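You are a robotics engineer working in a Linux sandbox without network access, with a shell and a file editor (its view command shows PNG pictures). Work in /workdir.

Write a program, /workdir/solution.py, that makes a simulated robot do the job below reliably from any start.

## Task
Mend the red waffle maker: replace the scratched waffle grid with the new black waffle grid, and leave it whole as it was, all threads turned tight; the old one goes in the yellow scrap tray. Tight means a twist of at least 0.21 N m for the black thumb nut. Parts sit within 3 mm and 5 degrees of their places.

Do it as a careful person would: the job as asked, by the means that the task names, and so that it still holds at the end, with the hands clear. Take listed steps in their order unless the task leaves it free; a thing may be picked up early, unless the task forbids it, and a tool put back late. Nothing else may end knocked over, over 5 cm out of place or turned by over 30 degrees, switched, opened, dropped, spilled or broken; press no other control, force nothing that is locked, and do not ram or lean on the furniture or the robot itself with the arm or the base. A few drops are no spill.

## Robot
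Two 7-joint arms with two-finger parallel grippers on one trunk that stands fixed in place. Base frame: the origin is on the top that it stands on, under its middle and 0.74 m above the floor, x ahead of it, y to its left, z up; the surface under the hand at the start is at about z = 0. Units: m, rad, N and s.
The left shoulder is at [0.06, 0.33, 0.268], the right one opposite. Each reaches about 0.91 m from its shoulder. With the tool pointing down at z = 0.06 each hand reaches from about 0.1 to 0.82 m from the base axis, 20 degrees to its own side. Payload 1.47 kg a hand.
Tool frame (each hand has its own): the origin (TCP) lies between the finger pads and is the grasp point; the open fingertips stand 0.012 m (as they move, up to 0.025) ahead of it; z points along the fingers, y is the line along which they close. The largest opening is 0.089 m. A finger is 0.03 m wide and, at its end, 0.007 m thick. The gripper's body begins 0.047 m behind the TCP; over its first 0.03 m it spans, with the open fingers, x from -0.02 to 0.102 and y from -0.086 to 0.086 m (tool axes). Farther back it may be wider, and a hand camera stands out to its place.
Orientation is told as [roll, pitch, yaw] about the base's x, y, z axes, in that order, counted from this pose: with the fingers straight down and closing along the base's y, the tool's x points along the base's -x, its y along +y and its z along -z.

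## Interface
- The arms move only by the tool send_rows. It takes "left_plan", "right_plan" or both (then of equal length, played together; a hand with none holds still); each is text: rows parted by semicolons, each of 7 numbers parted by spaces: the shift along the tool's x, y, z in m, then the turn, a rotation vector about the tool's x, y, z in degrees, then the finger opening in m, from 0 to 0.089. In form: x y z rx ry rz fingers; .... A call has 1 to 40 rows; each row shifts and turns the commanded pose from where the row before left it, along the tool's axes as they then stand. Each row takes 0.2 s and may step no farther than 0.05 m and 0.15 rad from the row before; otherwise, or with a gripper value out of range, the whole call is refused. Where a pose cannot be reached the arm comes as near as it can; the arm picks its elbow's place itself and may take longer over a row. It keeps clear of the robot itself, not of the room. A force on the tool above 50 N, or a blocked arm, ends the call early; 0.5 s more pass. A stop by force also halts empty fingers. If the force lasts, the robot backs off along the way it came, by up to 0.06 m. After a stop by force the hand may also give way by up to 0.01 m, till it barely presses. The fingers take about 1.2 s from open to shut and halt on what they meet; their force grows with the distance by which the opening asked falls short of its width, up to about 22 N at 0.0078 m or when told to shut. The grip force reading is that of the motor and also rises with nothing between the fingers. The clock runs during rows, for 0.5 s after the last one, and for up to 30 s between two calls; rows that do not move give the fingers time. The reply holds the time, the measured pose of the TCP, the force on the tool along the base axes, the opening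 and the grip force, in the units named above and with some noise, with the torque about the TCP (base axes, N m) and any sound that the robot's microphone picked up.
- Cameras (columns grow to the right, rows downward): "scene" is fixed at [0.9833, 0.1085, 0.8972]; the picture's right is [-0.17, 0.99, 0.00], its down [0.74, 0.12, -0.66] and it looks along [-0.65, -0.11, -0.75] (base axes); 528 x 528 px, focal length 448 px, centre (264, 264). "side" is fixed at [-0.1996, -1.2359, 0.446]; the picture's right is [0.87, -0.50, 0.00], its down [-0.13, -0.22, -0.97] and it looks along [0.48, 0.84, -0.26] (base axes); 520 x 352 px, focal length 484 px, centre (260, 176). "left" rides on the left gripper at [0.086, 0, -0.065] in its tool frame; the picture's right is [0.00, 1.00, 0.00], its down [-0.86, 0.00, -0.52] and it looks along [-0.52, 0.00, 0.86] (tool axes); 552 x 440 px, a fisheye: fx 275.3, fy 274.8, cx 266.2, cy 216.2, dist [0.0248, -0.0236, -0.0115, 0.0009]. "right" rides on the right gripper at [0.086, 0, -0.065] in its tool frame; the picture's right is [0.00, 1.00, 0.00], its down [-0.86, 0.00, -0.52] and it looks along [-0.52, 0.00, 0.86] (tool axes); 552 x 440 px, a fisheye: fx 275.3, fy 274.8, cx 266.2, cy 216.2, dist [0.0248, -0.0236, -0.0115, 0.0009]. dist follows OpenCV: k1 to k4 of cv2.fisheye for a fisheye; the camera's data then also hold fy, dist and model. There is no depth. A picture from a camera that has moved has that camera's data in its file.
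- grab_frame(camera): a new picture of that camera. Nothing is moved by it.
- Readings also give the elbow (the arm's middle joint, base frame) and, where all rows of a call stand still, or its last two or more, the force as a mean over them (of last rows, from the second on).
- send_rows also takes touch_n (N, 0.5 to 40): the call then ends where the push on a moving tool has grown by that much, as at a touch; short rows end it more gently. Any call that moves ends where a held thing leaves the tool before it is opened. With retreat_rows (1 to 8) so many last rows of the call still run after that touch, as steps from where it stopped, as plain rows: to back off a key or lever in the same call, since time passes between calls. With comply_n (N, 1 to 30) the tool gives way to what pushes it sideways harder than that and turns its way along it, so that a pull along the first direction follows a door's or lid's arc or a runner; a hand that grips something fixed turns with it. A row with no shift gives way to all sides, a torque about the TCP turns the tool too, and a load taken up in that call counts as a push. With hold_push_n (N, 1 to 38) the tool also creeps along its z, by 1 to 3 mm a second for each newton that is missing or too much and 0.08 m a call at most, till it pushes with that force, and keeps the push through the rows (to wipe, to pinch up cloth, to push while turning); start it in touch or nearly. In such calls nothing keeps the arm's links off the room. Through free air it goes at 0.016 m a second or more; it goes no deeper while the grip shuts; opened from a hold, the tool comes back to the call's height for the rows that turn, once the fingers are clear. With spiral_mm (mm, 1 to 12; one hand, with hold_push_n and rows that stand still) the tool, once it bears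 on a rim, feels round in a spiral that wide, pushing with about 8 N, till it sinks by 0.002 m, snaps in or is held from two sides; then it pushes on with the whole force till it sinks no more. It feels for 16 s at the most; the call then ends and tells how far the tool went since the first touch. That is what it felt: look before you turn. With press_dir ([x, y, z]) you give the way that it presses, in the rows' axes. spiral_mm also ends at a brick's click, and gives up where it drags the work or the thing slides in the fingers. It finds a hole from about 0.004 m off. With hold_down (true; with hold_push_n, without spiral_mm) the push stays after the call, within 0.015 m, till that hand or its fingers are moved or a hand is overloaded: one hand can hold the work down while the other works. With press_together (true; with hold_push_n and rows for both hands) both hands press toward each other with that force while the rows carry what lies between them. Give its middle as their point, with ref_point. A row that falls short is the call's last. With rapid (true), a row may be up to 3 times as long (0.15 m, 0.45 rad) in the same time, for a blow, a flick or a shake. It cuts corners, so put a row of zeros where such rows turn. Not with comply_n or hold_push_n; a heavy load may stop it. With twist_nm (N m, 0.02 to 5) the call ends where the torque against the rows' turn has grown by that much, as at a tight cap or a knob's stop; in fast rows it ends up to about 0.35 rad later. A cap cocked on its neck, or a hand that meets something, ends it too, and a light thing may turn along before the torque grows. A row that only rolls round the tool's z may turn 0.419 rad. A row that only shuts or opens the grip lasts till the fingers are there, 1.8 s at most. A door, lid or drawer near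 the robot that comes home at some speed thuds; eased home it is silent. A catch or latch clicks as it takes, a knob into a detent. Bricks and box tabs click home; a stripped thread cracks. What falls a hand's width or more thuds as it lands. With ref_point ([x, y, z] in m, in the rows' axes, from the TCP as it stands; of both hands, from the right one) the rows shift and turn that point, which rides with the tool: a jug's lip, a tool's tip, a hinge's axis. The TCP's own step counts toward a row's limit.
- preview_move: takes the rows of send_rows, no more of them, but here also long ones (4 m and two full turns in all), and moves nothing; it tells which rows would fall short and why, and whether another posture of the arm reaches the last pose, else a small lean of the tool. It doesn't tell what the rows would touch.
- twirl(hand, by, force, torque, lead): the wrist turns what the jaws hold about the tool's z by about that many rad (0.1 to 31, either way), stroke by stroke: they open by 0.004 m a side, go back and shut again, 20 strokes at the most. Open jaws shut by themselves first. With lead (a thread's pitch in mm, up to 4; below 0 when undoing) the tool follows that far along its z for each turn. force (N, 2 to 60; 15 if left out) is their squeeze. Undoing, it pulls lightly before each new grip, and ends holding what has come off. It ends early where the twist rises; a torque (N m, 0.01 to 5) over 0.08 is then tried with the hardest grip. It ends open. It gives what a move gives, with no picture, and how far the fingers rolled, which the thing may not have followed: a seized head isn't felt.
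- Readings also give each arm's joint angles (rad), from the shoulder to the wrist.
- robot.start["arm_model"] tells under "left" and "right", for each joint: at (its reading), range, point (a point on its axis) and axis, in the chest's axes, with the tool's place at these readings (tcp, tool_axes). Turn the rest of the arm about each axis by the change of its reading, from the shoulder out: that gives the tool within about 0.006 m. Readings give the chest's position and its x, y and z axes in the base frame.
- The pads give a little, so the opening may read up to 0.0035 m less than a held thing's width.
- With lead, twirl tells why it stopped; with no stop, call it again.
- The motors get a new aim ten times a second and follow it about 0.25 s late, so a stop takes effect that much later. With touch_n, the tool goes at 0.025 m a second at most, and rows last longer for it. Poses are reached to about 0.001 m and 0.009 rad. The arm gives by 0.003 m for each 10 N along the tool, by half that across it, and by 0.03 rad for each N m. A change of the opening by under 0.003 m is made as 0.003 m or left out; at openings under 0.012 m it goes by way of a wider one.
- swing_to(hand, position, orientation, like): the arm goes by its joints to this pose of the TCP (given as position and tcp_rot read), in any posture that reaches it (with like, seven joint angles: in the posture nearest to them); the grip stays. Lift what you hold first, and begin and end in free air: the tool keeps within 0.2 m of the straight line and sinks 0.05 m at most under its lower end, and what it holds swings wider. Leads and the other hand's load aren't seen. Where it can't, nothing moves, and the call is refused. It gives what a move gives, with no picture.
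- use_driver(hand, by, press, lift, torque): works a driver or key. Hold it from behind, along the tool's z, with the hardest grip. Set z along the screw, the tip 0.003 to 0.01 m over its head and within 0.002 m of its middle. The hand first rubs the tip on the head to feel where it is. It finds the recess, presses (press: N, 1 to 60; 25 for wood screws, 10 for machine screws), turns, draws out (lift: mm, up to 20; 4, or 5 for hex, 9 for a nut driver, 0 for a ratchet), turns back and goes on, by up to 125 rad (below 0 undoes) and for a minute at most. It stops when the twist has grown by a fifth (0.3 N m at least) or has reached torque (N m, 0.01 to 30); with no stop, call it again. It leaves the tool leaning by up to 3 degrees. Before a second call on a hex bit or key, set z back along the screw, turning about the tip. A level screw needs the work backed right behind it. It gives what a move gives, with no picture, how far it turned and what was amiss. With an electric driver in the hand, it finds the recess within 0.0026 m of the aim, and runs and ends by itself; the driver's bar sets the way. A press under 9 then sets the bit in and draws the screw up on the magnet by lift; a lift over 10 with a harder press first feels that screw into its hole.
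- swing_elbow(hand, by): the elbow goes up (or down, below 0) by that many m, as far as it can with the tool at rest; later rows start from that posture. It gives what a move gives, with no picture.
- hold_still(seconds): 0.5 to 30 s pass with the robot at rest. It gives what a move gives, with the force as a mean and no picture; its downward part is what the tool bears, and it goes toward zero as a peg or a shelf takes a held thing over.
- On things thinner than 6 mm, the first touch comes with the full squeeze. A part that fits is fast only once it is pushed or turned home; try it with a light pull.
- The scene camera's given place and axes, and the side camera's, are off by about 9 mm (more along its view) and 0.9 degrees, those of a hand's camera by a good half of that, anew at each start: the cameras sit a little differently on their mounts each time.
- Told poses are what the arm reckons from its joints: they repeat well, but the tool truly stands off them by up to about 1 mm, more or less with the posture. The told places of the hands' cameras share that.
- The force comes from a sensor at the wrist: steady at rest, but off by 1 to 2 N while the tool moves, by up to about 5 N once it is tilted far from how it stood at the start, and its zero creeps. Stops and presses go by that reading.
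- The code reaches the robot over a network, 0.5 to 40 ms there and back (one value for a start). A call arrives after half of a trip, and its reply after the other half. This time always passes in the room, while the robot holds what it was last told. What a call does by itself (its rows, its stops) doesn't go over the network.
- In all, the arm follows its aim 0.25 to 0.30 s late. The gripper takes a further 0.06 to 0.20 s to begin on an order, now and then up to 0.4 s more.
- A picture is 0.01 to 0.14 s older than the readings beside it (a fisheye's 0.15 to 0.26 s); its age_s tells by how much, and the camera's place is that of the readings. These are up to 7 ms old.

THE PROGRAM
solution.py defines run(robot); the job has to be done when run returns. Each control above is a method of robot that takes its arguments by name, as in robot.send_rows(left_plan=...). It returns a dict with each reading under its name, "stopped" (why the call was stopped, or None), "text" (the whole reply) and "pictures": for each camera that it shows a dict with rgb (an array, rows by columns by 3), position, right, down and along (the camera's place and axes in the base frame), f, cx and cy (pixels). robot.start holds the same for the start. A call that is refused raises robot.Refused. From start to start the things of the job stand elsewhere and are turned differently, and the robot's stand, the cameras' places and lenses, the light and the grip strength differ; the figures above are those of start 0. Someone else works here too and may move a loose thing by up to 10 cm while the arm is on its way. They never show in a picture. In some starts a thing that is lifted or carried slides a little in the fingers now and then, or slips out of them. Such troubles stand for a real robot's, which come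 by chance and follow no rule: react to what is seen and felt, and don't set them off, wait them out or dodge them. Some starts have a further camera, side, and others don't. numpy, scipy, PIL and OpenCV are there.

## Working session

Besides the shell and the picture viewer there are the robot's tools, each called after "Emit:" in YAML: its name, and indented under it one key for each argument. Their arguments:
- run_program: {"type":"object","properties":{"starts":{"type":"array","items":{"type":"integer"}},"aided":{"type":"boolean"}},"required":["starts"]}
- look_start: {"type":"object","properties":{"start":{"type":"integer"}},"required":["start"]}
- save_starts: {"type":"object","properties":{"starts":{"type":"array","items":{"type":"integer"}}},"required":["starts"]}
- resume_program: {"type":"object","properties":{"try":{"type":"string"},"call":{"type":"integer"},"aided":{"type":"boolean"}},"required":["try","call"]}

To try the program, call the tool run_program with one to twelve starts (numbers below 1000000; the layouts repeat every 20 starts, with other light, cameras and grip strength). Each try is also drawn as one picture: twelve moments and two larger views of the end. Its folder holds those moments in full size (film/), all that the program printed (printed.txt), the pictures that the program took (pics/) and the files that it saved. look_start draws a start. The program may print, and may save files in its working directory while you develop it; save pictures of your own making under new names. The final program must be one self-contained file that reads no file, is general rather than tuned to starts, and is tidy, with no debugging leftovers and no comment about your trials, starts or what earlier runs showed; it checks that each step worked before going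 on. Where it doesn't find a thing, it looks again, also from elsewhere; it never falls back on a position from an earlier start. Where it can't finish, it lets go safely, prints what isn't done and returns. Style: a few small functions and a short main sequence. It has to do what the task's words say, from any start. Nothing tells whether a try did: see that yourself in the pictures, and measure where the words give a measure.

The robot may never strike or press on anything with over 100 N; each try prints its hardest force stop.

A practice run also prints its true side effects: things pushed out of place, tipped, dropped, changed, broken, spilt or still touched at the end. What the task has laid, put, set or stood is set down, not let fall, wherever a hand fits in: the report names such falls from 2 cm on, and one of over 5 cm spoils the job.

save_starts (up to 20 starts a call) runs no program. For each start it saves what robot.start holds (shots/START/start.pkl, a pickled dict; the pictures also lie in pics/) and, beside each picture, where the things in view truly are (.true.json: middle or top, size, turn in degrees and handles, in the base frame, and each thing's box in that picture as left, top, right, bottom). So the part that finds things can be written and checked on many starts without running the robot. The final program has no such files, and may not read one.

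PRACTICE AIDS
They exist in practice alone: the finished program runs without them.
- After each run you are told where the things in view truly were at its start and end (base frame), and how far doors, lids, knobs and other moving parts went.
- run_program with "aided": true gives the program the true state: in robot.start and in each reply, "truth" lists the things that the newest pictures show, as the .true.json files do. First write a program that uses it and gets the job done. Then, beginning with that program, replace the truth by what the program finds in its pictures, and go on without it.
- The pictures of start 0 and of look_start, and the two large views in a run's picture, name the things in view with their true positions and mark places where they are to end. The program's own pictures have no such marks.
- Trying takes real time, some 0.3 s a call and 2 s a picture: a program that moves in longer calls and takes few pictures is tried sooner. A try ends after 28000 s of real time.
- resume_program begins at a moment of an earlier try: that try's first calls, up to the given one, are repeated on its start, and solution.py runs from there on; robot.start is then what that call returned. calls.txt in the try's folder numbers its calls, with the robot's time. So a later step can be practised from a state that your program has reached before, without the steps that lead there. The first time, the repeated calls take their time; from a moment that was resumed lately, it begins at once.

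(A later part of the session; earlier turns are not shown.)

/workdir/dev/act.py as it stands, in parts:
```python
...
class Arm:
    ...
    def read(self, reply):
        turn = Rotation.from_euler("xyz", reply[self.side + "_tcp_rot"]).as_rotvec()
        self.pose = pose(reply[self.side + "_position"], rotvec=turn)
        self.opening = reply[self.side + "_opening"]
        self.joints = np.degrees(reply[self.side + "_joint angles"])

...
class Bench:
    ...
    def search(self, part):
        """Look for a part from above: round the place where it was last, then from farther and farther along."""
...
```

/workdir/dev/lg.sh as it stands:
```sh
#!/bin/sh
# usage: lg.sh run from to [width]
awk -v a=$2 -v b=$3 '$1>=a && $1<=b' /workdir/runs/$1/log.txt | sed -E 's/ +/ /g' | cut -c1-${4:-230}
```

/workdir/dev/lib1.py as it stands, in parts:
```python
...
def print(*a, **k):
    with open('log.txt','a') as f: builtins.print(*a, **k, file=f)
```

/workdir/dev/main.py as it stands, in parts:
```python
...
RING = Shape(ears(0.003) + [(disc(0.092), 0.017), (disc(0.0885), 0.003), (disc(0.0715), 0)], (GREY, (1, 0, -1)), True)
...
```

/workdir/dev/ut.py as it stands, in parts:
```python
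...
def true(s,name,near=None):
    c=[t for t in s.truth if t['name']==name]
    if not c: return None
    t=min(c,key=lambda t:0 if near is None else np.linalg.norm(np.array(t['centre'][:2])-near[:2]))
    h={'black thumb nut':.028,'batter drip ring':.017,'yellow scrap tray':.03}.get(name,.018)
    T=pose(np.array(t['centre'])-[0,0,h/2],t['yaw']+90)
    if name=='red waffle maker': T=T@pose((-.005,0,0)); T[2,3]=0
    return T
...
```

```bash
cd /workdir && sh dev/lg.sh 029_start48 188 600 400 | grep -E "TRUE batter|find RING|SETB|choose_grip ->|lower ->| move |find MAKER" | sed -E 's/\(.... ?.?hand\)//; s/; the comm.*//; s/batter drip ring//; s/ [0-9.]*s$//; s/^ *([0-9]+) [0-9.]+/\1/' | uniq -f1 | cut -c1-110
```

```text
194 TRUE  [0.365, -0.3, 0.077] -90.0 0
194 find RING (p038) (<0.3650 -0.2987 0.0683 y0.3 t0.7> 0.7126)
200 TRUE  [0.365, -0.3, 0.098] -90.0 6
200 find RING (p039) (<0.3636 -0.3004 0.0905 y0.5 t7.1> 0.7662)
201 SETBACK stopped in row 2 (right hand): the held thing left the tool
207 move (drip ring None <0.4291 -0.0190 0.0000 y0.1 t0.0>)
211 TRUE  [0.364, -0.3, 0.085] -91.0 4
211 find MAKER (p040) (<0.3648 -0.2990 0.0000 y0.2 t0.0> 0.6327)
214 TRUE  [0.364, -0.3, 0.085] -91.0 4
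214 find RING (p041) (<0.3641 -0.2997 0.0767 y-0.5 t3.5> 0.7476)
214 choose_grip -> (right 2 <0.0000 0.0000 0.0000 y0.0 t0.0>)
218 TRUE  [0.364, -0.3, 0.085] -91.0 4
218 find RING (p042) (<0.3645 -0.3001 0.0780 y-0.2 t4.1> 0.7257)
224 TRUE  [0.364, -0.299, 0.101] -91.0 11
224 find RING (p043) (<0.3614 -0.3023 0.1036 y0.3 t17.2> 0.3664)
224 SETBACK the drip ring sits askew in the fingers
233 move (drip ring None <0.4291 -0.0190 0.0000 y0.1 t0.0>)
237 TRUE  [0.362, -0.3, 0.085] -92.0 5
237 find MAKER (p044) (<0.3650 -0.2990 0.0000 y0.2 t0.0> 0.6188)
240 TRUE  [0.362, -0.3, 0.085] -92.0 5
240 find RING (p045) (<0.3622 -0.3002 0.0772 y178.5 t5.0> 0.7455)
240 choose_grip -> (right 4 <0.0000 0.0000 0.0000 y0.0 t0.0>)
244 TRUE  [0.362, -0.3, 0.085] -92.0 5
244 find RING (p046) (<0.3622 -0.3005 0.0776 y178.2 t5.3> 0.7949)
250 TRUE  [0.363, -0.3, 0.112] -91.0 6
250 find RING (p047) (<0.3630 -0.3003 0.1040 y178.1 t6.2> 0.6934)
254 TRUE  [0.43, -0.02, 0.117] 90.0 0
254 find RING (p048) (<0.4297 -0.0188 0.1096 y0.1 t0.4> 0.8165)
256 lower -> 0.0022
260 TRUE  [0.431, -0.02, 0.009] 90.0 0
260 find RING (p049) (<0.4299 -0.0185 0.0005 y0.1 t0.3> 0.8466)
260 move (drip ring waffle maker <0.0000 0.0000 0.0680 y0.0 t0.0> True)
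260 choose_grip -> (right 4 <0.0000 0.0000 0.0000 y0.0 t0.0>)
265 find MAKER (p050) (<0.3647 -0.2990 0.0000 y0.2 t0.0> 0.7963)
265 choose_grip -> (right 4 <0.0000 0.0000 0.0000 y0.0 t0.0>)
271 TRUE  [0.431, -0.02, 0.009] 90.0 0
271 find RING (p051) (<0.4301 -0.0182 0.0004 y0.2 t0.3> 0.8564)
277 TRUE  [0.43, -0.02, 0.035] 90.0 2
277 find RING (p052) (<0.4287 -0.0187 0.0278 y0.2 t2.6> 0.8277)
278 SETBACK stopped in row 4 (right hand): the held thing left the tool
284 move (drip ring waffle maker <0.0000 0.0000 0.0680 y0.0 t0.0> True)
289 find MAKER (p053) (<0.3648 -0.2991 0.0000 y0.2 t0.0> 0.7954)
294 TRUE  [0.428, -0.021, 0.009] 90.0 0
294 find RING (p054) (<0.4276 -0.0199 -0.0000 y0.3 t0.2> 0.8402)
294 choose_grip -> (right 4 <0.0000 0.0000 0.0000 y0.0 t0.0>)
298 find MAKER (p055) (<0.3647 -0.2991 0.0000 y0.2 t0.0> 0.7977)
298 choose_grip -> (right 4 <0.0000 0.0000 0.0000 y0.0 t0.0>)
304 TRUE  [0.428, -0.021, 0.009] 90.0 0
304 find RING (p056) (<0.4269 -0.0190 0.0005 y0.6 t0.3> 0.8584)
310 TRUE  [0.427, -0.021, 0.036] 91.0 2
310 find RING (p057) (<0.4259 -0.0200 0.0281 y0.5 t2.6> 0.8152)
316 TRUE  [0.364, -0.3, 0.116] 90.0 0
316 find RING (p058) (<0.3639 -0.2991 0.1086 y0.1 t0.5> 0.7487)
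318 lower -> 0.0132
321 lower -> 0.0021
325 TRUE  [0.365, -0.301, 0.077] 90.0 0
325 find RING (p059) (<0.3646 -0.2997 0.0679 y0.5 t0.7> 0.7048)
325 move (drip ring None <0.4291 -0.0190 0.0000 y0.8 t0.0>)
325 choose_grip -> (right 4 <0.0000 0.0000 0.0000 y0.0 t0.0>)
330 TRUE  [0.365, -0.301, 0.077] 90.0 0
330 find RING (p060) (<0.3646 -0.2996 0.0679 y0.5 t0.7> 0.7118)
338 TRUE  [0.363, -0.302, 0.094] 91.0 8
338 find RING (p061) (<0.3635 -0.3049 0.0870 y0.9 t10.0> 0.4420)
338 SETBACK the drip ring sits askew in the fingers
346 move (drip ring None <0.4291 -0.0190 0.0000 y0.8 t0.0>)
351 TRUE  [0.361, -0.305, 0.077] 92.0 0
351 find MAKER (p062) (<0.3611 -0.3034 0.0000 y1.9 t0.0> 0.6781)
354 TRUE  [0.361, -0.305, 0.077] 92.0 0
354 find RING (p063) (<0.3610 -0.3070 0.0693 y2.5 t4.6> 0.6242)
354 choose_grip -> (right 4 <0.0000 0.0000 0.0000 y0.0 t0.0>)
359 TRUE  [0.361, -0.305, 0.077] 92.0 0
359 find RING (p064) (<0.3608 -0.3040 0.0681 y2.0 t1.0> 0.6832)
366 TRUE  [0.36, -0.305, 0.093] 92.0 8
366 find RING (p065) (<0.3653 -0.3078 0.0887 y2.4 t10.4> 0.4233)
366 SETBACK the drip ring sits askew in the fingers
375 move (drip ring None <0.4291 -0.0190 0.0000 y0.8 t0.0>)
379 TRUE  [0.358, -0.308, 0.077] 93.0 0
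379 find MAKER (p066) (<0.3588 -0.3066 0.0000 y3.3 t0.0> 0.6805)
382 TRUE  [0.358, -0.308, 0.077] 93.0 0
382 find RING (p067) (<0.3584 -0.3089 0.0699 y3.7 t3.1> 0.6542)
382 choose_grip -> (right 4 <0.0000 0.0000 0.0000 y0.0 t0.0>)
387 TRUE  [0.358, -0.308, 0.077] 93.0 0
387 find RING (p068) (<0.3583 -0.3069 0.0683 y3.5 t0.6> 0.6877)
393 TRUE  [0.359, -0.309, 0.104] 93.0 2
393 find RING (p069) (<0.3581 -0.3082 0.0964 y3.4 t2.9> 0.7322)
400 TRUE  [0.429, -0.02, 0.118] 91.0 1
400 find RING (p070) (<0.4289 -0.0184 0.1102 y0.8 t0.7> 0.8096)
402 lower -> 0.0023
406 TRUE  [0.43, -0.02, 0.009] 91.0 0
406 find RING (p071) (<0.4287 -0.0182 0.0004 y0.8 t0.3> 0.8488)
406 move (drip ring waffle maker <0.0000 0.0000 0.0680 y0.0 t0.0> True)
406 choose_grip -> (right 4 <0.0000 0.0000 0.0000 y0.0 t0.0>)
411 find MAKER (p072) (<0.3586 -0.3068 0.0000 y3.3 t0.0> 0.7926)
411 choose_grip -> (right 4 <0.0000 0.0000 0.0000 y0.0 t0.0>)
418 TRUE  [0.43, -0.02, 0.009] 91.0 0
418 find RING (p073) (<0.4288 -0.0180 0.0007 y0.8 t0.3> 0.8582)
424 TRUE  [0.429, -0.02, 0.036] 91.0 2
424 find RING (p074) (<0.4279 -0.0186 0.0285 y0.9 t2.5> 0.8290)
430 TRUE  [0.356, -0.308, 0.099] 94.0 8
430 find RING (p075) (<0.3554 -0.3075 0.1032 y3.7 t12.1> 0.4550)
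432 lower -> 0.0453
437 lower -> 0.0209
442 lower -> 0.0228
445 lower -> 0.0212
448 TRUE  [0.359, -0.307, 0.084] 94.0 4
448 find RING (p076) (<0.3581 -0.3070 0.0767 y2.2 t4.6> 0.7404)
450 lower -> 0.0105
453 lower -> 0.0161
456 lower -> 0.0171
459 lower -> 0.0193
462 TRUE  [0.36, -0.308, 0.085] 94.0 5
462 find RING (p077) (<0.3547 -0.3126 0.0791 y2.7 t3.0> 0.5970)
466 lower -> 0.0170
469 lower -> 0.0217
472 lower -> 0.0186
475 lower -> 0.0190
478 TRUE  [0.362, -0.306, 0.087] 95.0 8
478 find RING (p078) (<0.3530 -0.3139 0.0806 y1.4 t3.7> 0.5547)
482 lower -> 0.0199
487 lower -> 0.0229
492 lower -> 0.0213
496 lower -> 0.0216
499 TRUE  [0.366, -0.306, 0.085] 97.0 9
499 find RING (p079) (<0.3559 -0.3145 0.0824 y3.6 t6.2> 0.5812)
500 SETBACK stopped in row 3 (right hand): the held thing left the tool
507 move (drip ring waffle maker <0.0000 0.0000 0.0680 y0.0 t0.0> True)
511 TRUE  [0.366, -0.306, 0.085] 97.0 9
511 find MAKER (p080) (<0.3585 -0.3070 0.0000 y3.4 t0.0> 0.6185)
514 TRUE  [0.366, -0.306, 0.085] 97.0 9
514 find RING (p081) (<0.3652 -0.3061 0.0761 y6.9 t8.4> 0.7510)
514 choose_grip -> (right 4 <0.0000 0.0000 0.0000 y0.0 t0.0>)
517 TRUE  [0.366, -0.306, 0.085] 97.0 9
517 find MAKER (p082) (<0.3587 -0.3068 0.0000 y3.4 t0.0> 0.6217)
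517 choose_grip -> (right 4 <0.0000 0.0000 0.0000 y0.0 t0.0>)
520 TRUE  [0.366, -0.306, 0.085] 97.0 9
520 find RING (p083) (<0.3646 -0.3048 0.0767 y6.7 t9.3> 0.8088)
527 TRUE  [0.364, -0.306, 0.105] 96.0 14
527 find RING (p084) (<0.3585 -0.3076 0.0964 y7.5 t12.5> 0.5760)
530 TRUE  [0.357, -0.307, 0.1] 92.0 10
530 find RING (p085) (<0.3695 -0.3137 0.1019 y3.1 t12.2> 0.3346)
530 SETBACK the drip ring sits askew in the fingers
532 SETBACK stopped in row 2 (right hand): the held thing left the tool
537 move (drip ring waffle maker <0.0000 0.0000 0.0680 y0.0 t0.0> True)
541 TRUE  [0.349, -0.307, 0.084] 89.0 9
541 find MAKER (p086) (<0.3579 -0.3068 0.0000 y3.1 t0.0> 0.5902)
544 TRUE  [0.349, -0.307, 0.084] 89.0 9
544 find RING (p087) (<0.3498 -0.3067 0.0751 y179.1 t8.7> 0.8075)
544 choose_grip -> (right 4 <0.0000 0.0000 0.0000 y0.0 t0.0>)
547 TRUE  [0.349, -0.307, 0.084] 89.0 9
547 find MAKER (p088) (<0.3587 -0.3068 0.0000 y3.4 t0.0> 0.5863)
547 choose_grip -> (right 4 <0.0000 0.0000 0.0000 y0.0 t0.0>)
550 TRUE  [0.349, -0.307, 0.084] 89.0 9
550 find RING (p089) (<0.3495 -0.3074 0.0755 y179.0 t9.2> 0.7864)
556 TRUE  [0.349, -0.307, 0.11] 89.0 12
556 find RING (p090) (<0.3509 -0.3071 0.1035 y178.9 t11.6> 0.6917)
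561 TRUE  [0.353, -0.306, 0.098] -81.0 9
561 find RING (p091) (<0.3569 -0.3106 0.1032 y3.3 t11.0> 0.3803)
561 SETBACK the drip ring sits askew in the fingers
564 SETBACK stopped in row 23 (right hand): the held thing left the tool
569 move (drip ring waffle maker <0.0000 0.0000 0.0680 y0.0 t0.0> True)
573 find MAKER (p092) (<0.3584 -0.3069 0.0000 y3.4 t0.0> 0.7667)
576 TRUE  [0.206, -0.364, 0.045] 58.0 24
576 find RING (p093) (<0.2102 -0.3642 0.0368 y146.1 t24.1> 0.7752)
576 choose_grip -> (left 6 <0.0000 0.0000 0.0000 y0.0 t0.0>)
586 find MAKER (p094) (<0.3589 -0.3077 0.0000 y3.2 t0.0> 0.7956)
586 choose_grip -> (left 6 <0.0000 0.0000 0.0000 y0.0 t0.0>)
590 TRUE  [0.206, -0.364, 0.045] 58.0 24
590 find RING (p095) (<0.2090 -0.3638 0.0381 y146.0 t23.9> 0.8443)
596 TRUE  [0.212, -0.363, 0.066] 60.0 31
596 find RING (p096) (<0.2187 -0.3619 0.0627 y146.2 t29.5> 0.6463)
600 SETBACK the left hand does not get there
```

```bash
cd /workdir && cat > dev/ring.py <<'E'
import sys,re,glob
for d in sorted(sum((glob.glob('runs/%s_*'%p) for p in sys.argv[1:]),[])):
    out=[];on=False;hand=None
    for l in open(d+'/log.txt'):
        if ' move (' in l or 'screw_on' in l:
            on='move (drip ring' in l
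            if on: out.append(['OFF' if 'None' in l else 'ON','',[]])
        if not on: continue
        m=re.search(r'choose_grip -> \((.)\w+ (\d+)',l)
        if m: out[-1][1]=m[1]+m[2]
        if 'PIC' in l: tag=l.split()[4]
        m=re.search(r'find RING .* t(\S+)> (\S+)\)',l)
        if m and tag=='checkload': out[-1][2].append(m[1])
        if 'lower ->' in l and out[-1][0]=='ON': out[-1][2].append('.')
        if 'SETBACK' in l: out[-1][2].append('!'+('left' if 'left the' in l else 'askew' if 'askew' in l else 'x'))
    print(d[5:].replace('start',''),' | '.join('%s %s %s'%(a,b,' '.join(c).replace('. .','..').replace('. .','..')) for a,b,c in out)[:330])
E
python dev/ring.py 020 028 029
```

```text
020_10 OFF l0 1.6 1.3 | ON l0 1.5 0.6 .... 1.0 ....
020_11 OFF l0 1.5 0.6 | ON l0 1.8 0.7 .
020_12 OFF l0 1.9 0.5 | ON l0 1.6 0.3 .
020_13 OFF l0 1.6 0.6 | ON l0 1.6 0.5 ..
020_15 OFF l0 1.2 0.5 | ON l0 1.3 0.5 ...
020_16 OFF l0 1.5 0.6 | ON l0 1.6 0.3 ..
020_17 OFF l0 1.8 0.4 | ON l0 1.6 0.6 .
020_18 OFF l0 1.4 0.5 | ON l0 1.9 0.6 .... 0.7 ...
020_4 OFF l0 2.0 0.5 | ON l0 1.7 0.3 .
020_6 OFF l0 2.0 0.3 | ON r2 1.6 0.3 .
020_8 OFF r4 2.4 0.6 | ON r4 1.8 0.7 .
020_9 OFF l0 1.5 0.4 | ON l0 1.3 0.3 .
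028_20 OFF l0 2.1 0.6 | ON l0 1.0 0.9 .
028_21 OFF l0 1.8 0.5 | ON l0 1.9 0.1 .... 0.8 .... 0.4 .... 0.4 .... 0.9 .... 0.3 .... 1.6 !x | ON l0 1.7 4.8 .... 1.0 .... 0.4 .... 0.9 .... 1.6 .... 0.3 ... !left | ON l0 1.6 0.3 .... 0.7 .... 0.3 .... 1.6 ...
028_22 OFF l0 1.5 0.3 | ON l0 2.0 0.2 .
028_23 OFF l0 2.0 0.2 | ON l0 1.3 0.4 .
028_25 OFF l0 0.9 0.7 | ON l0 1.3 0.6 .
028_27 OFF l0 2.2 1.1 | ON l0 2.0 !left | ON l0 2.6 !left | ON l0 2.1 3.0 ....
028_34 OFF l0 1.3 0.4 | ON l0 1.5 0.3 .... 0.5 .... 0.6 .... 0.3 .... 0.1 .... 0.2 .... 0.4 !x | ON l0 1.3 0.1 ..
028_39 OFF l0 1.5 0.1 | ON l0 1.1 0.2 ....
028_44 OFF l0 1.7 0.3 | ON l0 1.6 0.7 ...
028_46 OFF l0 2.2 0.4 | ON r2 1.8 !left | ON r2 1.6 0.7 .
028_48 OFF r4 2.9 0.4 | ON r4 !x | ON r4 2.3 5.3 .... 2.1 ...
028_49 OFF l0 2.4 0.5 | ON l0 2.5 0.4 ....
029_10 OFF l0 !left | OFF l1 1.7 0.5 | ON l1 !x | ON l0 1.4 0.7 . | OFF l0 1.9 0.5 | ON l0 1.4 1.0 .. | OFF l0 1.7 0.9 | ON l0 1.2 0.7 .. | OFF l0 1.8 0.3 | ON l0 1.8 0.2 . | OFF l0 0.9 0.6 | ON l0 1.4 0.8 . | OFF l0 1.8 0.7 | ON l0 1.7 0.3 .
029_18 OFF l0 1.7 0.8 | ON l0 1.8 0.3 . | OFF l0 1.0 0.6 | ON l0 1.4 0.6 . | OFF l0 1.7 0.6 | ON l0 1.5 0.6 .. | OFF l0 2.2 0.6 | ON l0 1.4 0.3 .. | OFF l0 2.1 0.8 | ON l0 1.8 0.5 .... | OFF l0 2.2 0.8 | ON l0 1.6 0.6 ..
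029_21 OFF l0 1.7 0.5 | ON l0 1.8 0.4 . | OFF l0 1.9 !left | OFF l0 2.2 0.3 | ON l0 !x | ON l0 1.9 0.4 ... | OFF l0 1.8 0.6 | ON l0 1.9 0.4 ... | OFF l0 1.5 0.5 | ON l0 1.7 0.1 . | OFF l0 1.7 7.9 !askew | OFF l0 5.5 0.3 | ON l0 2.1 0.1 . | OFF l0 1.9 0.4 | ON l0 1.7 0.4 .
029_27 OFF l0 2.5 0.4 | ON l0 !left | ON l0 2.8 0.2 . !x | ON l0 2.7 0.8 . !x | ON l0 2.8 0.7 . !x | ON l0 2.8 !left | ON l0 8.7 0.5 .... 0.7 .... 0.8 .... 0.8 .... 0.7 .... 0.8 .... 0.7 .... 0.8 !x | ON l0 8.8 0.5 . !x
029_34 OFF l0 1.3 0.4 | ON l0 1.5 0.3 . | OFF l0 1.3 0.4 | ON l0 1.6 0.2 .. | OFF l0 1.8 0.5 | ON l0 1.7 0.0 . | OFF l0 1.6 0.3 | ON l0 1.6 0.4 .. | OFF l0 1.3 0.3 | ON l0 1.5 0.6 .. | OFF l0 1.5 0.3 | ON l0 !x | ON l4 !x | ON l4 1.0 0.2 ..
029_39 OFF l0 1.9 0.2 | ON l0 1.2 0.3 . | OFF l0 1.5 0.4 | ON l0 1.4 0.2 . | OFF l0 2.0 0.3 | ON l0 1.3 0.1 .. | OFF l0 2.0 0.1 | ON l0 !x | ON l0 1.7 0.1 . | OFF l0 1.9 0.3 | ON l0 1.7 0.3 ... | OFF l0 1.6 0.1 | ON l0 1.3 0.2 .
029_46 OFF l0 2.0 0.5 | ON l0 2.1 !left | ON l0 7.8 12.2 !askew | ON l0 8.3 0.3 ... | OFF l0 2.3 0.5 | ON l0 2.4 0.4 . | OFF l0 1.9 0.7 | ON l0 !left | ON l0 !x | ON l0 2.4 0.2 .. | OFF l0 2.4 !left | OFF l0 16.6 1.1 | ON l0 13.0 !askew !left | ON l0 2.6 0.3 . | OFF l0 1.9 0.3 | ON l0 2.5 0.7 . | OFF l0 1.9 0.6 | ON l0 2.1 0.7 .
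029_48 OFF r4 7.1 !left | OFF r2 17.2 !askew | OFF r4 6.2 0.4 | ON r4 2.6 !left | ON r4 2.6 0.5 .. | OFF r4 10.0 !askew | OFF r4 10.4 !askew | OFF r4 2.9 0.7 | ON r4 2.5 12.1 .... 4.6 .... 3.0 .... 3.7 .... 6.2 !left | ON r4 12.5 12.2 !askew !left | ON r4 11.6 11.0 !askew !left | ON l6 29.5 !x !x | ON r0 !x | ON r2 12.5 2.1 .... 1.9 ..
```

```bash
cd /workdir && for r in "195 199" "331 343" "360 365" "388 392"; do sh dev/lg.sh 029_start48 $r 400 | grep -E "send_rows" | sed -E 's/q \[[^]]*\]//; s/\. send_rows//; s/\(.... ?.?hand\).*//' | cut -c1-150; echo; done; python - <<'E'
import re,glob
for d in sorted(glob.glob('/workdir/runs/02[089]_*')):
    L=open(d+'/log.txt').read().split('\n'); on=False; o=[]
    for i,l in enumerate(L):
        if ' move (' in l: on='move (drip ring None' in l
        if on and "'touch_n': 3" in l and 'op 0.01' in l:
            f=[eval(re.search(r'F (\[[^]]*\])',x)[1]) for x in [y for y in L[i:i+4] if 'send_rows' in y][:2]]
            if len(f)==2: o.append('(%.1f %.1f %.1f)'%tuple(b-a for a,b in zip(*f)))
    print(d[-11:].replace('start',''),' '.join(o[:6]),end='; ' if len(o)<2 else '\n')
E
```

```text
 195 615.2  right [0.3007, -0.3627, 0.133] [ 0. 0.1 135.1] F [0.1, 0.0, 0.1] op 0.0141  
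 196 618.2  right [0.3013, -0.3627, 0.0982] [ 0. 0. 135.1] F [-0.1, -0.2, 0.1] op 0.0141  {'touch_n': 3} 
 197 619.9  right [0.3015, -0.3627, 0.0981] [ 0. 0.1 135.4] F [0.8, -0.3, 0.3] op 0.0053  
 198 622.3  right [0.302, -0.3621, 0.1289] [ 0. 0. 135.3] F [2.3, 3.7, -2.9] op 0.0059  
 199 623.0  right [0.3021, -0.3621, 0.129] [ 0. 0. 135.3] F [2.5, 3.6, -3.0] op 0.0059  

 331 827.8  right [0.3015, -0.3637, 0.1322] [ 0.1 -0.1 135.7] F [-0.1, -0.3, 0.4] op 0.0141  
 332 830.8  right [0.3021, -0.364, 0.0977] [ 0.1 -0.1 135.7] F [-0.3, 0.6, 1.7] op 0.0141  {'touch_n': 3} 
 333 832.5  right [0.3019, -0.364, 0.0975] [ 0.1 -0.2 135.6] F [0.5, 0.1, 0.2] op 0.0053  
 334 834.9  right [0.3025, -0.3613, 0.1263] [ 0.1 -0.2 135.5] F [5.7, 12.4, -5.0] op 0.0064  
 335 835.8  right [0.303, -0.3614, 0.127] [ -0.2 -0.3 135.5] F [8.5, 19.9, -6.5] op 0.0064  
 336 836.8  right [0.3008, -0.364, 0.1274] [ -0.4 0. 135.7] F [7.6, 20.9, -6.3] op 0.0064  
 337 837.5  right [0.3008, -0.364, 0.1274] [ -0.4 0. 135.8] F [7.4, 21.0, -6.2] op 0.0064  
 339 838.7  right [0.3002, -0.3648, 0.1394] [ -0.2 -0.2 136. ] F [6.7, 19.9, -7.5] op 0.0073  
 340 839.7  right [0.3009, -0.3644, 0.14] [ 0.7 0.4 136. ] F [4.3, 17.4, -6.7] op 0.0068  
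 341 842.6  right [0.3008, -0.3688, 0.1124] [ 1.2 0.7 136.3] F [-0.2, 0.3, -1.7] op 0.0055  {'touch_n': 3} >> ["stopped in row 12 (right hand): the fo
 342 844.1  right [0.3005, -0.3691, 0.1136] [ 0.6 0.9 135.8] F [-0.2, -0.1, 0.3] op 0.0141  
 343 845.9  right [0.3006, -0.3679, 0.1729] [ 0.6 0.9 135.8] F [0.0, -0.2, 0.1] op 0.0141  

 360 872.7  right [0.2987, -0.3697, 0.1322] [ 0. -0.1 136.9] F [0.0, -0.3, -0.2] op 0.0141  
 361 875.6  right [0.2992, -0.3701, 0.0974] [ -0.1 -0.1 136.9] F [0.1, -0.1, 0.1] op 0.0141  {'touch_n': 3} 
 362 877.4  right [0.2993, -0.37, 0.0973] [ -0.1 -0.1 136.9] F [0.3, 0.6, 0.1] op 0.0053  
 363 879.8  right [0.2999, -0.3672, 0.1267] [ 0. -0.2 136.8] F [5.1, 12.7, -5.2] op 0.0064  
 364 880.7  right [0.2994, -0.3681, 0.1272] [ -0.3 -0.4 136.9] F [7.2, 20.0, -6.3] op 0.0064  
 365 881.4  right [0.2994, -0.3681, 0.1272] [ -0.3 -0.4 136.9] F [7.2, 19.9, -6.4] op 0.0064  

 388 916.6  right [0.2986, -0.3743, 0.1329] [ 0. 0.3 138.5] F [0.0, 0.0, -0.1] op 0.0136  
 389 919.6  right [0.299, -0.3748, 0.0978] [ 0. 0.3 138.5] F [-0.6, -0.2, -0.2] op 0.0136  {'touch_n': 3} 
 390 921.3  right [0.2991, -0.3748, 0.0976] [ 0.2 -0.2 138.5] F [-0.4, -0.2, 0.1] op 0.0053  
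 391 923.7  right [0.299, -0.375, 0.1285] [ 0.1 0. 138.5] F [-0.4, -0.2, -2.1] op 0.0055  
 392 924.4  right [0.299, -0.375, 0.1284] [ 0.1 0.1 138.5] F [-0.1, -0.4, -2.1] op 0.0055  

020_10 (0.5 0.1 -0.3); 020_11 (0.1 0.1 0.1); 020_12 (0.3 0.2 0.0); 020_13 (-0.5 -0.5 -0.8); 020_15 (0.0 -0.2 0.0); 020_16 (-0.1 0.0 -0.2); 020_17 (-0.3 -0.5 0.3); 020_18 (0.1 0.0 0.0); /020_4 (1.2 -0.1 0.1); /020_6 (-0.9 0.2 0.2); /020_8 (-0.1 -0.1 -0.3); /020_9 (-0.1 0.0 0.0); 028_20 (0.8 -0.3 0.4); 028_21 (-0.6 -0.1 -0.1); 028_22 (0.0 0.3 0.0); 028_23 (-0.6 -0.4 0.5); 028_25 (0.1 0.1 0.1); 028_27 (0.8 -0.4 0.1); 028_34 (0.6 -1.0 0.0); 028_39 (-0.3 0.1 0.2); 028_44 (-0.3 -0.2 0.0); 028_46 (0.6 -0.1 0.1); 028_48 (0.1 -0.3 0.1); 028_49 (-0.5 0.1 -0.2); 029_10 (-0.6 0.0 -0.7) (2.4 -0.2 -0.1) (-0.9 -0.5 0.3) (-0.5 -0.3 0.3) (-0.7 -0.6 0.0) (-0.6 -0.5 0.2)
029_18 (-0.1 0.2 0.4) (-0.3 0.3 -0.1) (-1.3 0.2 0.1) (1.0 -0.1 0.2) (0.4 0.0 0.0) (-1.4 -0.1 0.4)
029_21 (0.1 0.4 -0.8) (-0.5 0.2 0.1) (0.0 0.1 0.0) (-1.4 0.6 0.5) (-1.2 -0.4 -1.7) (-1.0 0.0 0.0)
029_27 (0.6 0.5 -0.1); 029_34 (-0.2 -0.2 0.6) (-0.6 -0.7 -0.1) (2.5 0.4 0.0) (-1.4 -0.4 0.0) (1.6 -0.5 -0.2) (0.8 -0.1 -0.2)
029_39 (-0.3 -0.1 -0.2) (0.1 0.0 -0.2) (0.3 -0.3 0.1) (2.7 0.7 0.0) (0.1 -0.3 -0.3) (0.8 0.0 0.1)
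029_46 (0.5 0.3 0.1) (0.2 0.1 0.1) (1.1 0.0 -0.2) (0.8 -0.5 -0.2) (0.0 0.1 0.0) (-0.1 0.6 0.2)
029_48 (0.9 -0.1 0.2) (0.2 0.4 0.2) (-0.6 0.0 0.0) (0.8 -0.5 -1.5) (0.2 0.7 0.0) (0.2 0.0 0.3)
```

```bash
cd /workdir && cat > dev/ev.sh <<'E'
sh /workdir/dev/lg.sh $1 $2 $3 400 | grep -E "TRUE batter|find RING|SETB|choose_grip ->|lower ->| move |touch_n|PIC.*checkload|held thing|${4:-zzz}" | sed -E 's/q \[[^]]*\]//; s/\. send_rows//; s/\(.... ?.?hand\).*//; s/batter drip ring//; s/ [0-9.]*s$//; s/^ *([0-9]+) [0-9.]+/\1/' | uniq -f1 | cut -c1-130
E
sh dev/ev.sh 029_start46 226 290; echo; sh dev/ev.sh 029_start46 497 550; echo; sh dev/ev.sh 029_start21 466 506
```

```text
226 PIC 44 checkload <0.3851 0.0844 0.0606 y90.3 t0.0>
226 TRUE  [0.474, 0.085, 0.036] -89.0 2
226 find RING (p044) (<0.4741 0.0851 0.0290 y0.4 t2.1> 0.8452)
228  left [0.275, 0.0846, 0.1386] [-2.3 -0.4 90. ] F [0.1, 0.2, -0.2] op 0.0  >> ['heard: thud', 'stopped in row 6 
228 SETBACK stopped in row 6 
233 move (drip ring waffle maker <0.0000 0.0000 0.0680 y0.0 t0.0> True)
242 TRUE  [0.388, 0.083, 0.018] -90.0 6
242 find RING (p046) (<0.3870 0.0847 0.0094 y0.3 t5.3> 0.8423)
242 choose_grip -> (left 0 <0.0000 0.0000 0.0000 y0.0 t0.0>)
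252 TRUE  [0.388, 0.083, 0.018] -90.0 6
252 find RING (p048) (<0.3868 0.0845 0.0100 y0.2 t5.8> 0.8331)
254  left [0.2996, 0.0829, 0.048] [ 5.5 -2.3 90.1] F [0.0, 0.1, -0.2] op 0.0139  {'touch_n': 3} 
258 PIC 49 checkload <0.2988 0.0835 0.0779 y90.2 t5.7>
258 TRUE  [0.386, 0.085, 0.045] -89.0 8
258 find RING (p049) (<0.3847 0.0855 0.0370 y0.2 t7.8> 0.8291)
263 PIC 50 checkload <0.2741 -0.1993 0.1390 y89.7 t2.4>
263 TRUE  [0.363, -0.2, 0.1] -89.0 9
263 find RING (p050) (<0.3578 -0.1999 0.1002 y0.1 t12.2> 0.3357)
263 SETBACK the drip ring sits askew in the fingers
269  left [0.2974, 0.0827, 0.0522] [ 2.8 -2.6 90.1] F [-0.2, 0.4, -1.5] op 0.0053  {'touch_n': 3} >> ["stopped in row 35 
276 move (drip ring waffle maker <0.0000 0.0000 0.0680 y0.0 t0.0> True)
286 TRUE  [0.385, 0.084, 0.018] -89.0 6
286 find RING (p052) (<0.3843 0.0855 0.0094 y1.2 t5.6> 0.8449)
286 choose_grip -> (left 0 <0.0000 0.0000 0.0000 y0.0 t0.0>)

498  left [0.2744, -0.0352, 0.1409] [ 0.1 0.1 90.3] F [-0.1, 0.3, -0.5] op 0.0  >> ['stopped in row 8 
498 SETBACK stopped in row 8 
503 move (drip ring None <0.4747 0.0852 0.0000 y1.4 t0.0>)
511 TRUE  [0.37, -0.084, 0.082] -96.0 15
511 find RING (p087) (<0.3688 -0.0852 0.0738 y-6.8 t14.5> 0.8313)
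511 choose_grip -> (left 0 <0.0000 0.0000 0.0000 y0.0 t0.0>)
514 TRUE  [0.37, -0.084, 0.082] -96.0 15
514 find RING (p088) (<0.3690 -0.0846 0.0741 y-6.8 t14.7> 0.8056)
516  left [0.2842, -0.0668, 0.1144] [ 7.4 12.7 84.1] F [-0.1, 0.5, -0.2] op 0.0137  {'touch_n': 3} 
520 PIC 89 checkload <0.2845 -0.0667 0.1439 y83.3 t14.8>
520 TRUE  [0.368, -0.083, 0.109] -95.0 16
520 find RING (p089) (<0.3669 -0.0844 0.1010 y-6.7 t16.6> 0.7814)
525 PIC 90 checkload <0.3855 0.0832 0.1388 y90.0 t2.1>
525 TRUE  [0.476, 0.083, 0.117] -90.0 1
525 find RING (p090) (<0.4763 0.0839 0.1093 y1.2 t1.1> 0.8027)
527  left [0.3852, 0.0821, 0.0301] [-2.3 -0.4 91.3] F [0.3, 0.2, -1.2] op 0.0055  {'touch_n': 3} >> ["stopped in row 38 
527 lower -> 0.0014
531 TRUE  [0.475, 0.084, 0.009] -88.0 0
531 find RING (p091) (<0.4755 0.0851 0.0006 y1.5 t0.0> 0.8301)
531 move (drip ring waffle maker <0.0000 0.0000 0.0680 y0.0 t0.0> True)
531 choose_grip -> (left 0 <0.0000 0.0000 0.0000 y0.0 t0.0>)
542 TRUE  [0.475, 0.084, 0.009] -88.0 0
542 find RING (p093) (<0.4757 0.0849 0.0007 y1.5 t0.1> 0.8407)
544  left [0.3856, 0.0826, 0.0304] [-0.1 -0.1 91.4] F [0.2, 0.4, -0.1] op 0.0139  {'touch_n': 3} 
548 PIC 94 checkload <0.3858 0.0830 0.0609 y91.4 t0.2>
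548 TRUE  [0.474, 0.085, 0.022] -88.0 8
548 find RING (p094) (<0.4737 0.0754 0.0225 y1.7 t13.0> 0.3666)
548 SETBACK the drip ring sits askew in the fingers
549  left [0.3863, 0.0821, 0.1405] [-0.2 0. 91.4] F [0.1, 0.5, -0.5] op 0.0  >> ['stopped in row 5 
549 SETBACK stopped in row 5 

468 PIC 83 checkload <0.2769 0.0006 0.1283 y89.7 t0.1>
468 TRUE  [0.366, 0.0, 0.104] -90.0 2
468 find RING (p083) (<0.3671 0.0008 0.0952 y-0.1 t1.7> 0.7878)
474 PIC 84 checkload <0.4135 0.2823 0.1403 y88.6 t1.6>
474 TRUE  [0.502, 0.28, 0.1] -90.0 9
474 find RING (p084) (<0.5013 0.2707 0.1025 y-1.2 t7.9> 0.3468)
474 SETBACK the drip ring sits askew in the fingers
477  left [0.2758, 0.0013, 0.1085] [-2.1 0.3 89.6] F [0.8, 1.1, 0.5] op 0.0051  {'touch_n': 3} >> ["stopped in row 14 
482 move (drip ring None <0.5051 0.2803 0.0000 y-1.4 t0.0>)
487 TRUE  [0.367, 0.0, 0.085] -89.0 4
490 find RING (p086) (<0.3676 0.0006 0.0768 y1.1 t4.1> 0.7722)
490 choose_grip -> (left 0 <0.0000 0.0000 0.0000 y0.0 t0.0>)
494 TRUE  [0.367, 0.0, 0.085] -89.0 4
494 find RING (p087) (<0.3678 0.0007 0.0766 y1.1 t3.9> 0.7324)
496  left [0.278, 0.001, 0.106] [-0.2 3.9 91.4] F [1.0, 0.1, 0.8] op 0.0135  {'touch_n': 3} 
500 PIC 88 checkload <0.2770 0.0003 0.1356 y91.5 t3.9>
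500 TRUE  [0.366, 0.0, 0.112] -88.0 6
500 find RING (p088) (<0.3675 0.0009 0.1033 y1.3 t5.5> 0.8200)
506 PIC 89 checkload <0.4146 0.2814 0.1400 y88.4 t2.0>
506 TRUE  [0.505, 0.279, 0.119] -91.0 0
506 find RING (p089) (<0.5052 0.2797 0.1113 y-1.3 t0.3> 0.8168)
```

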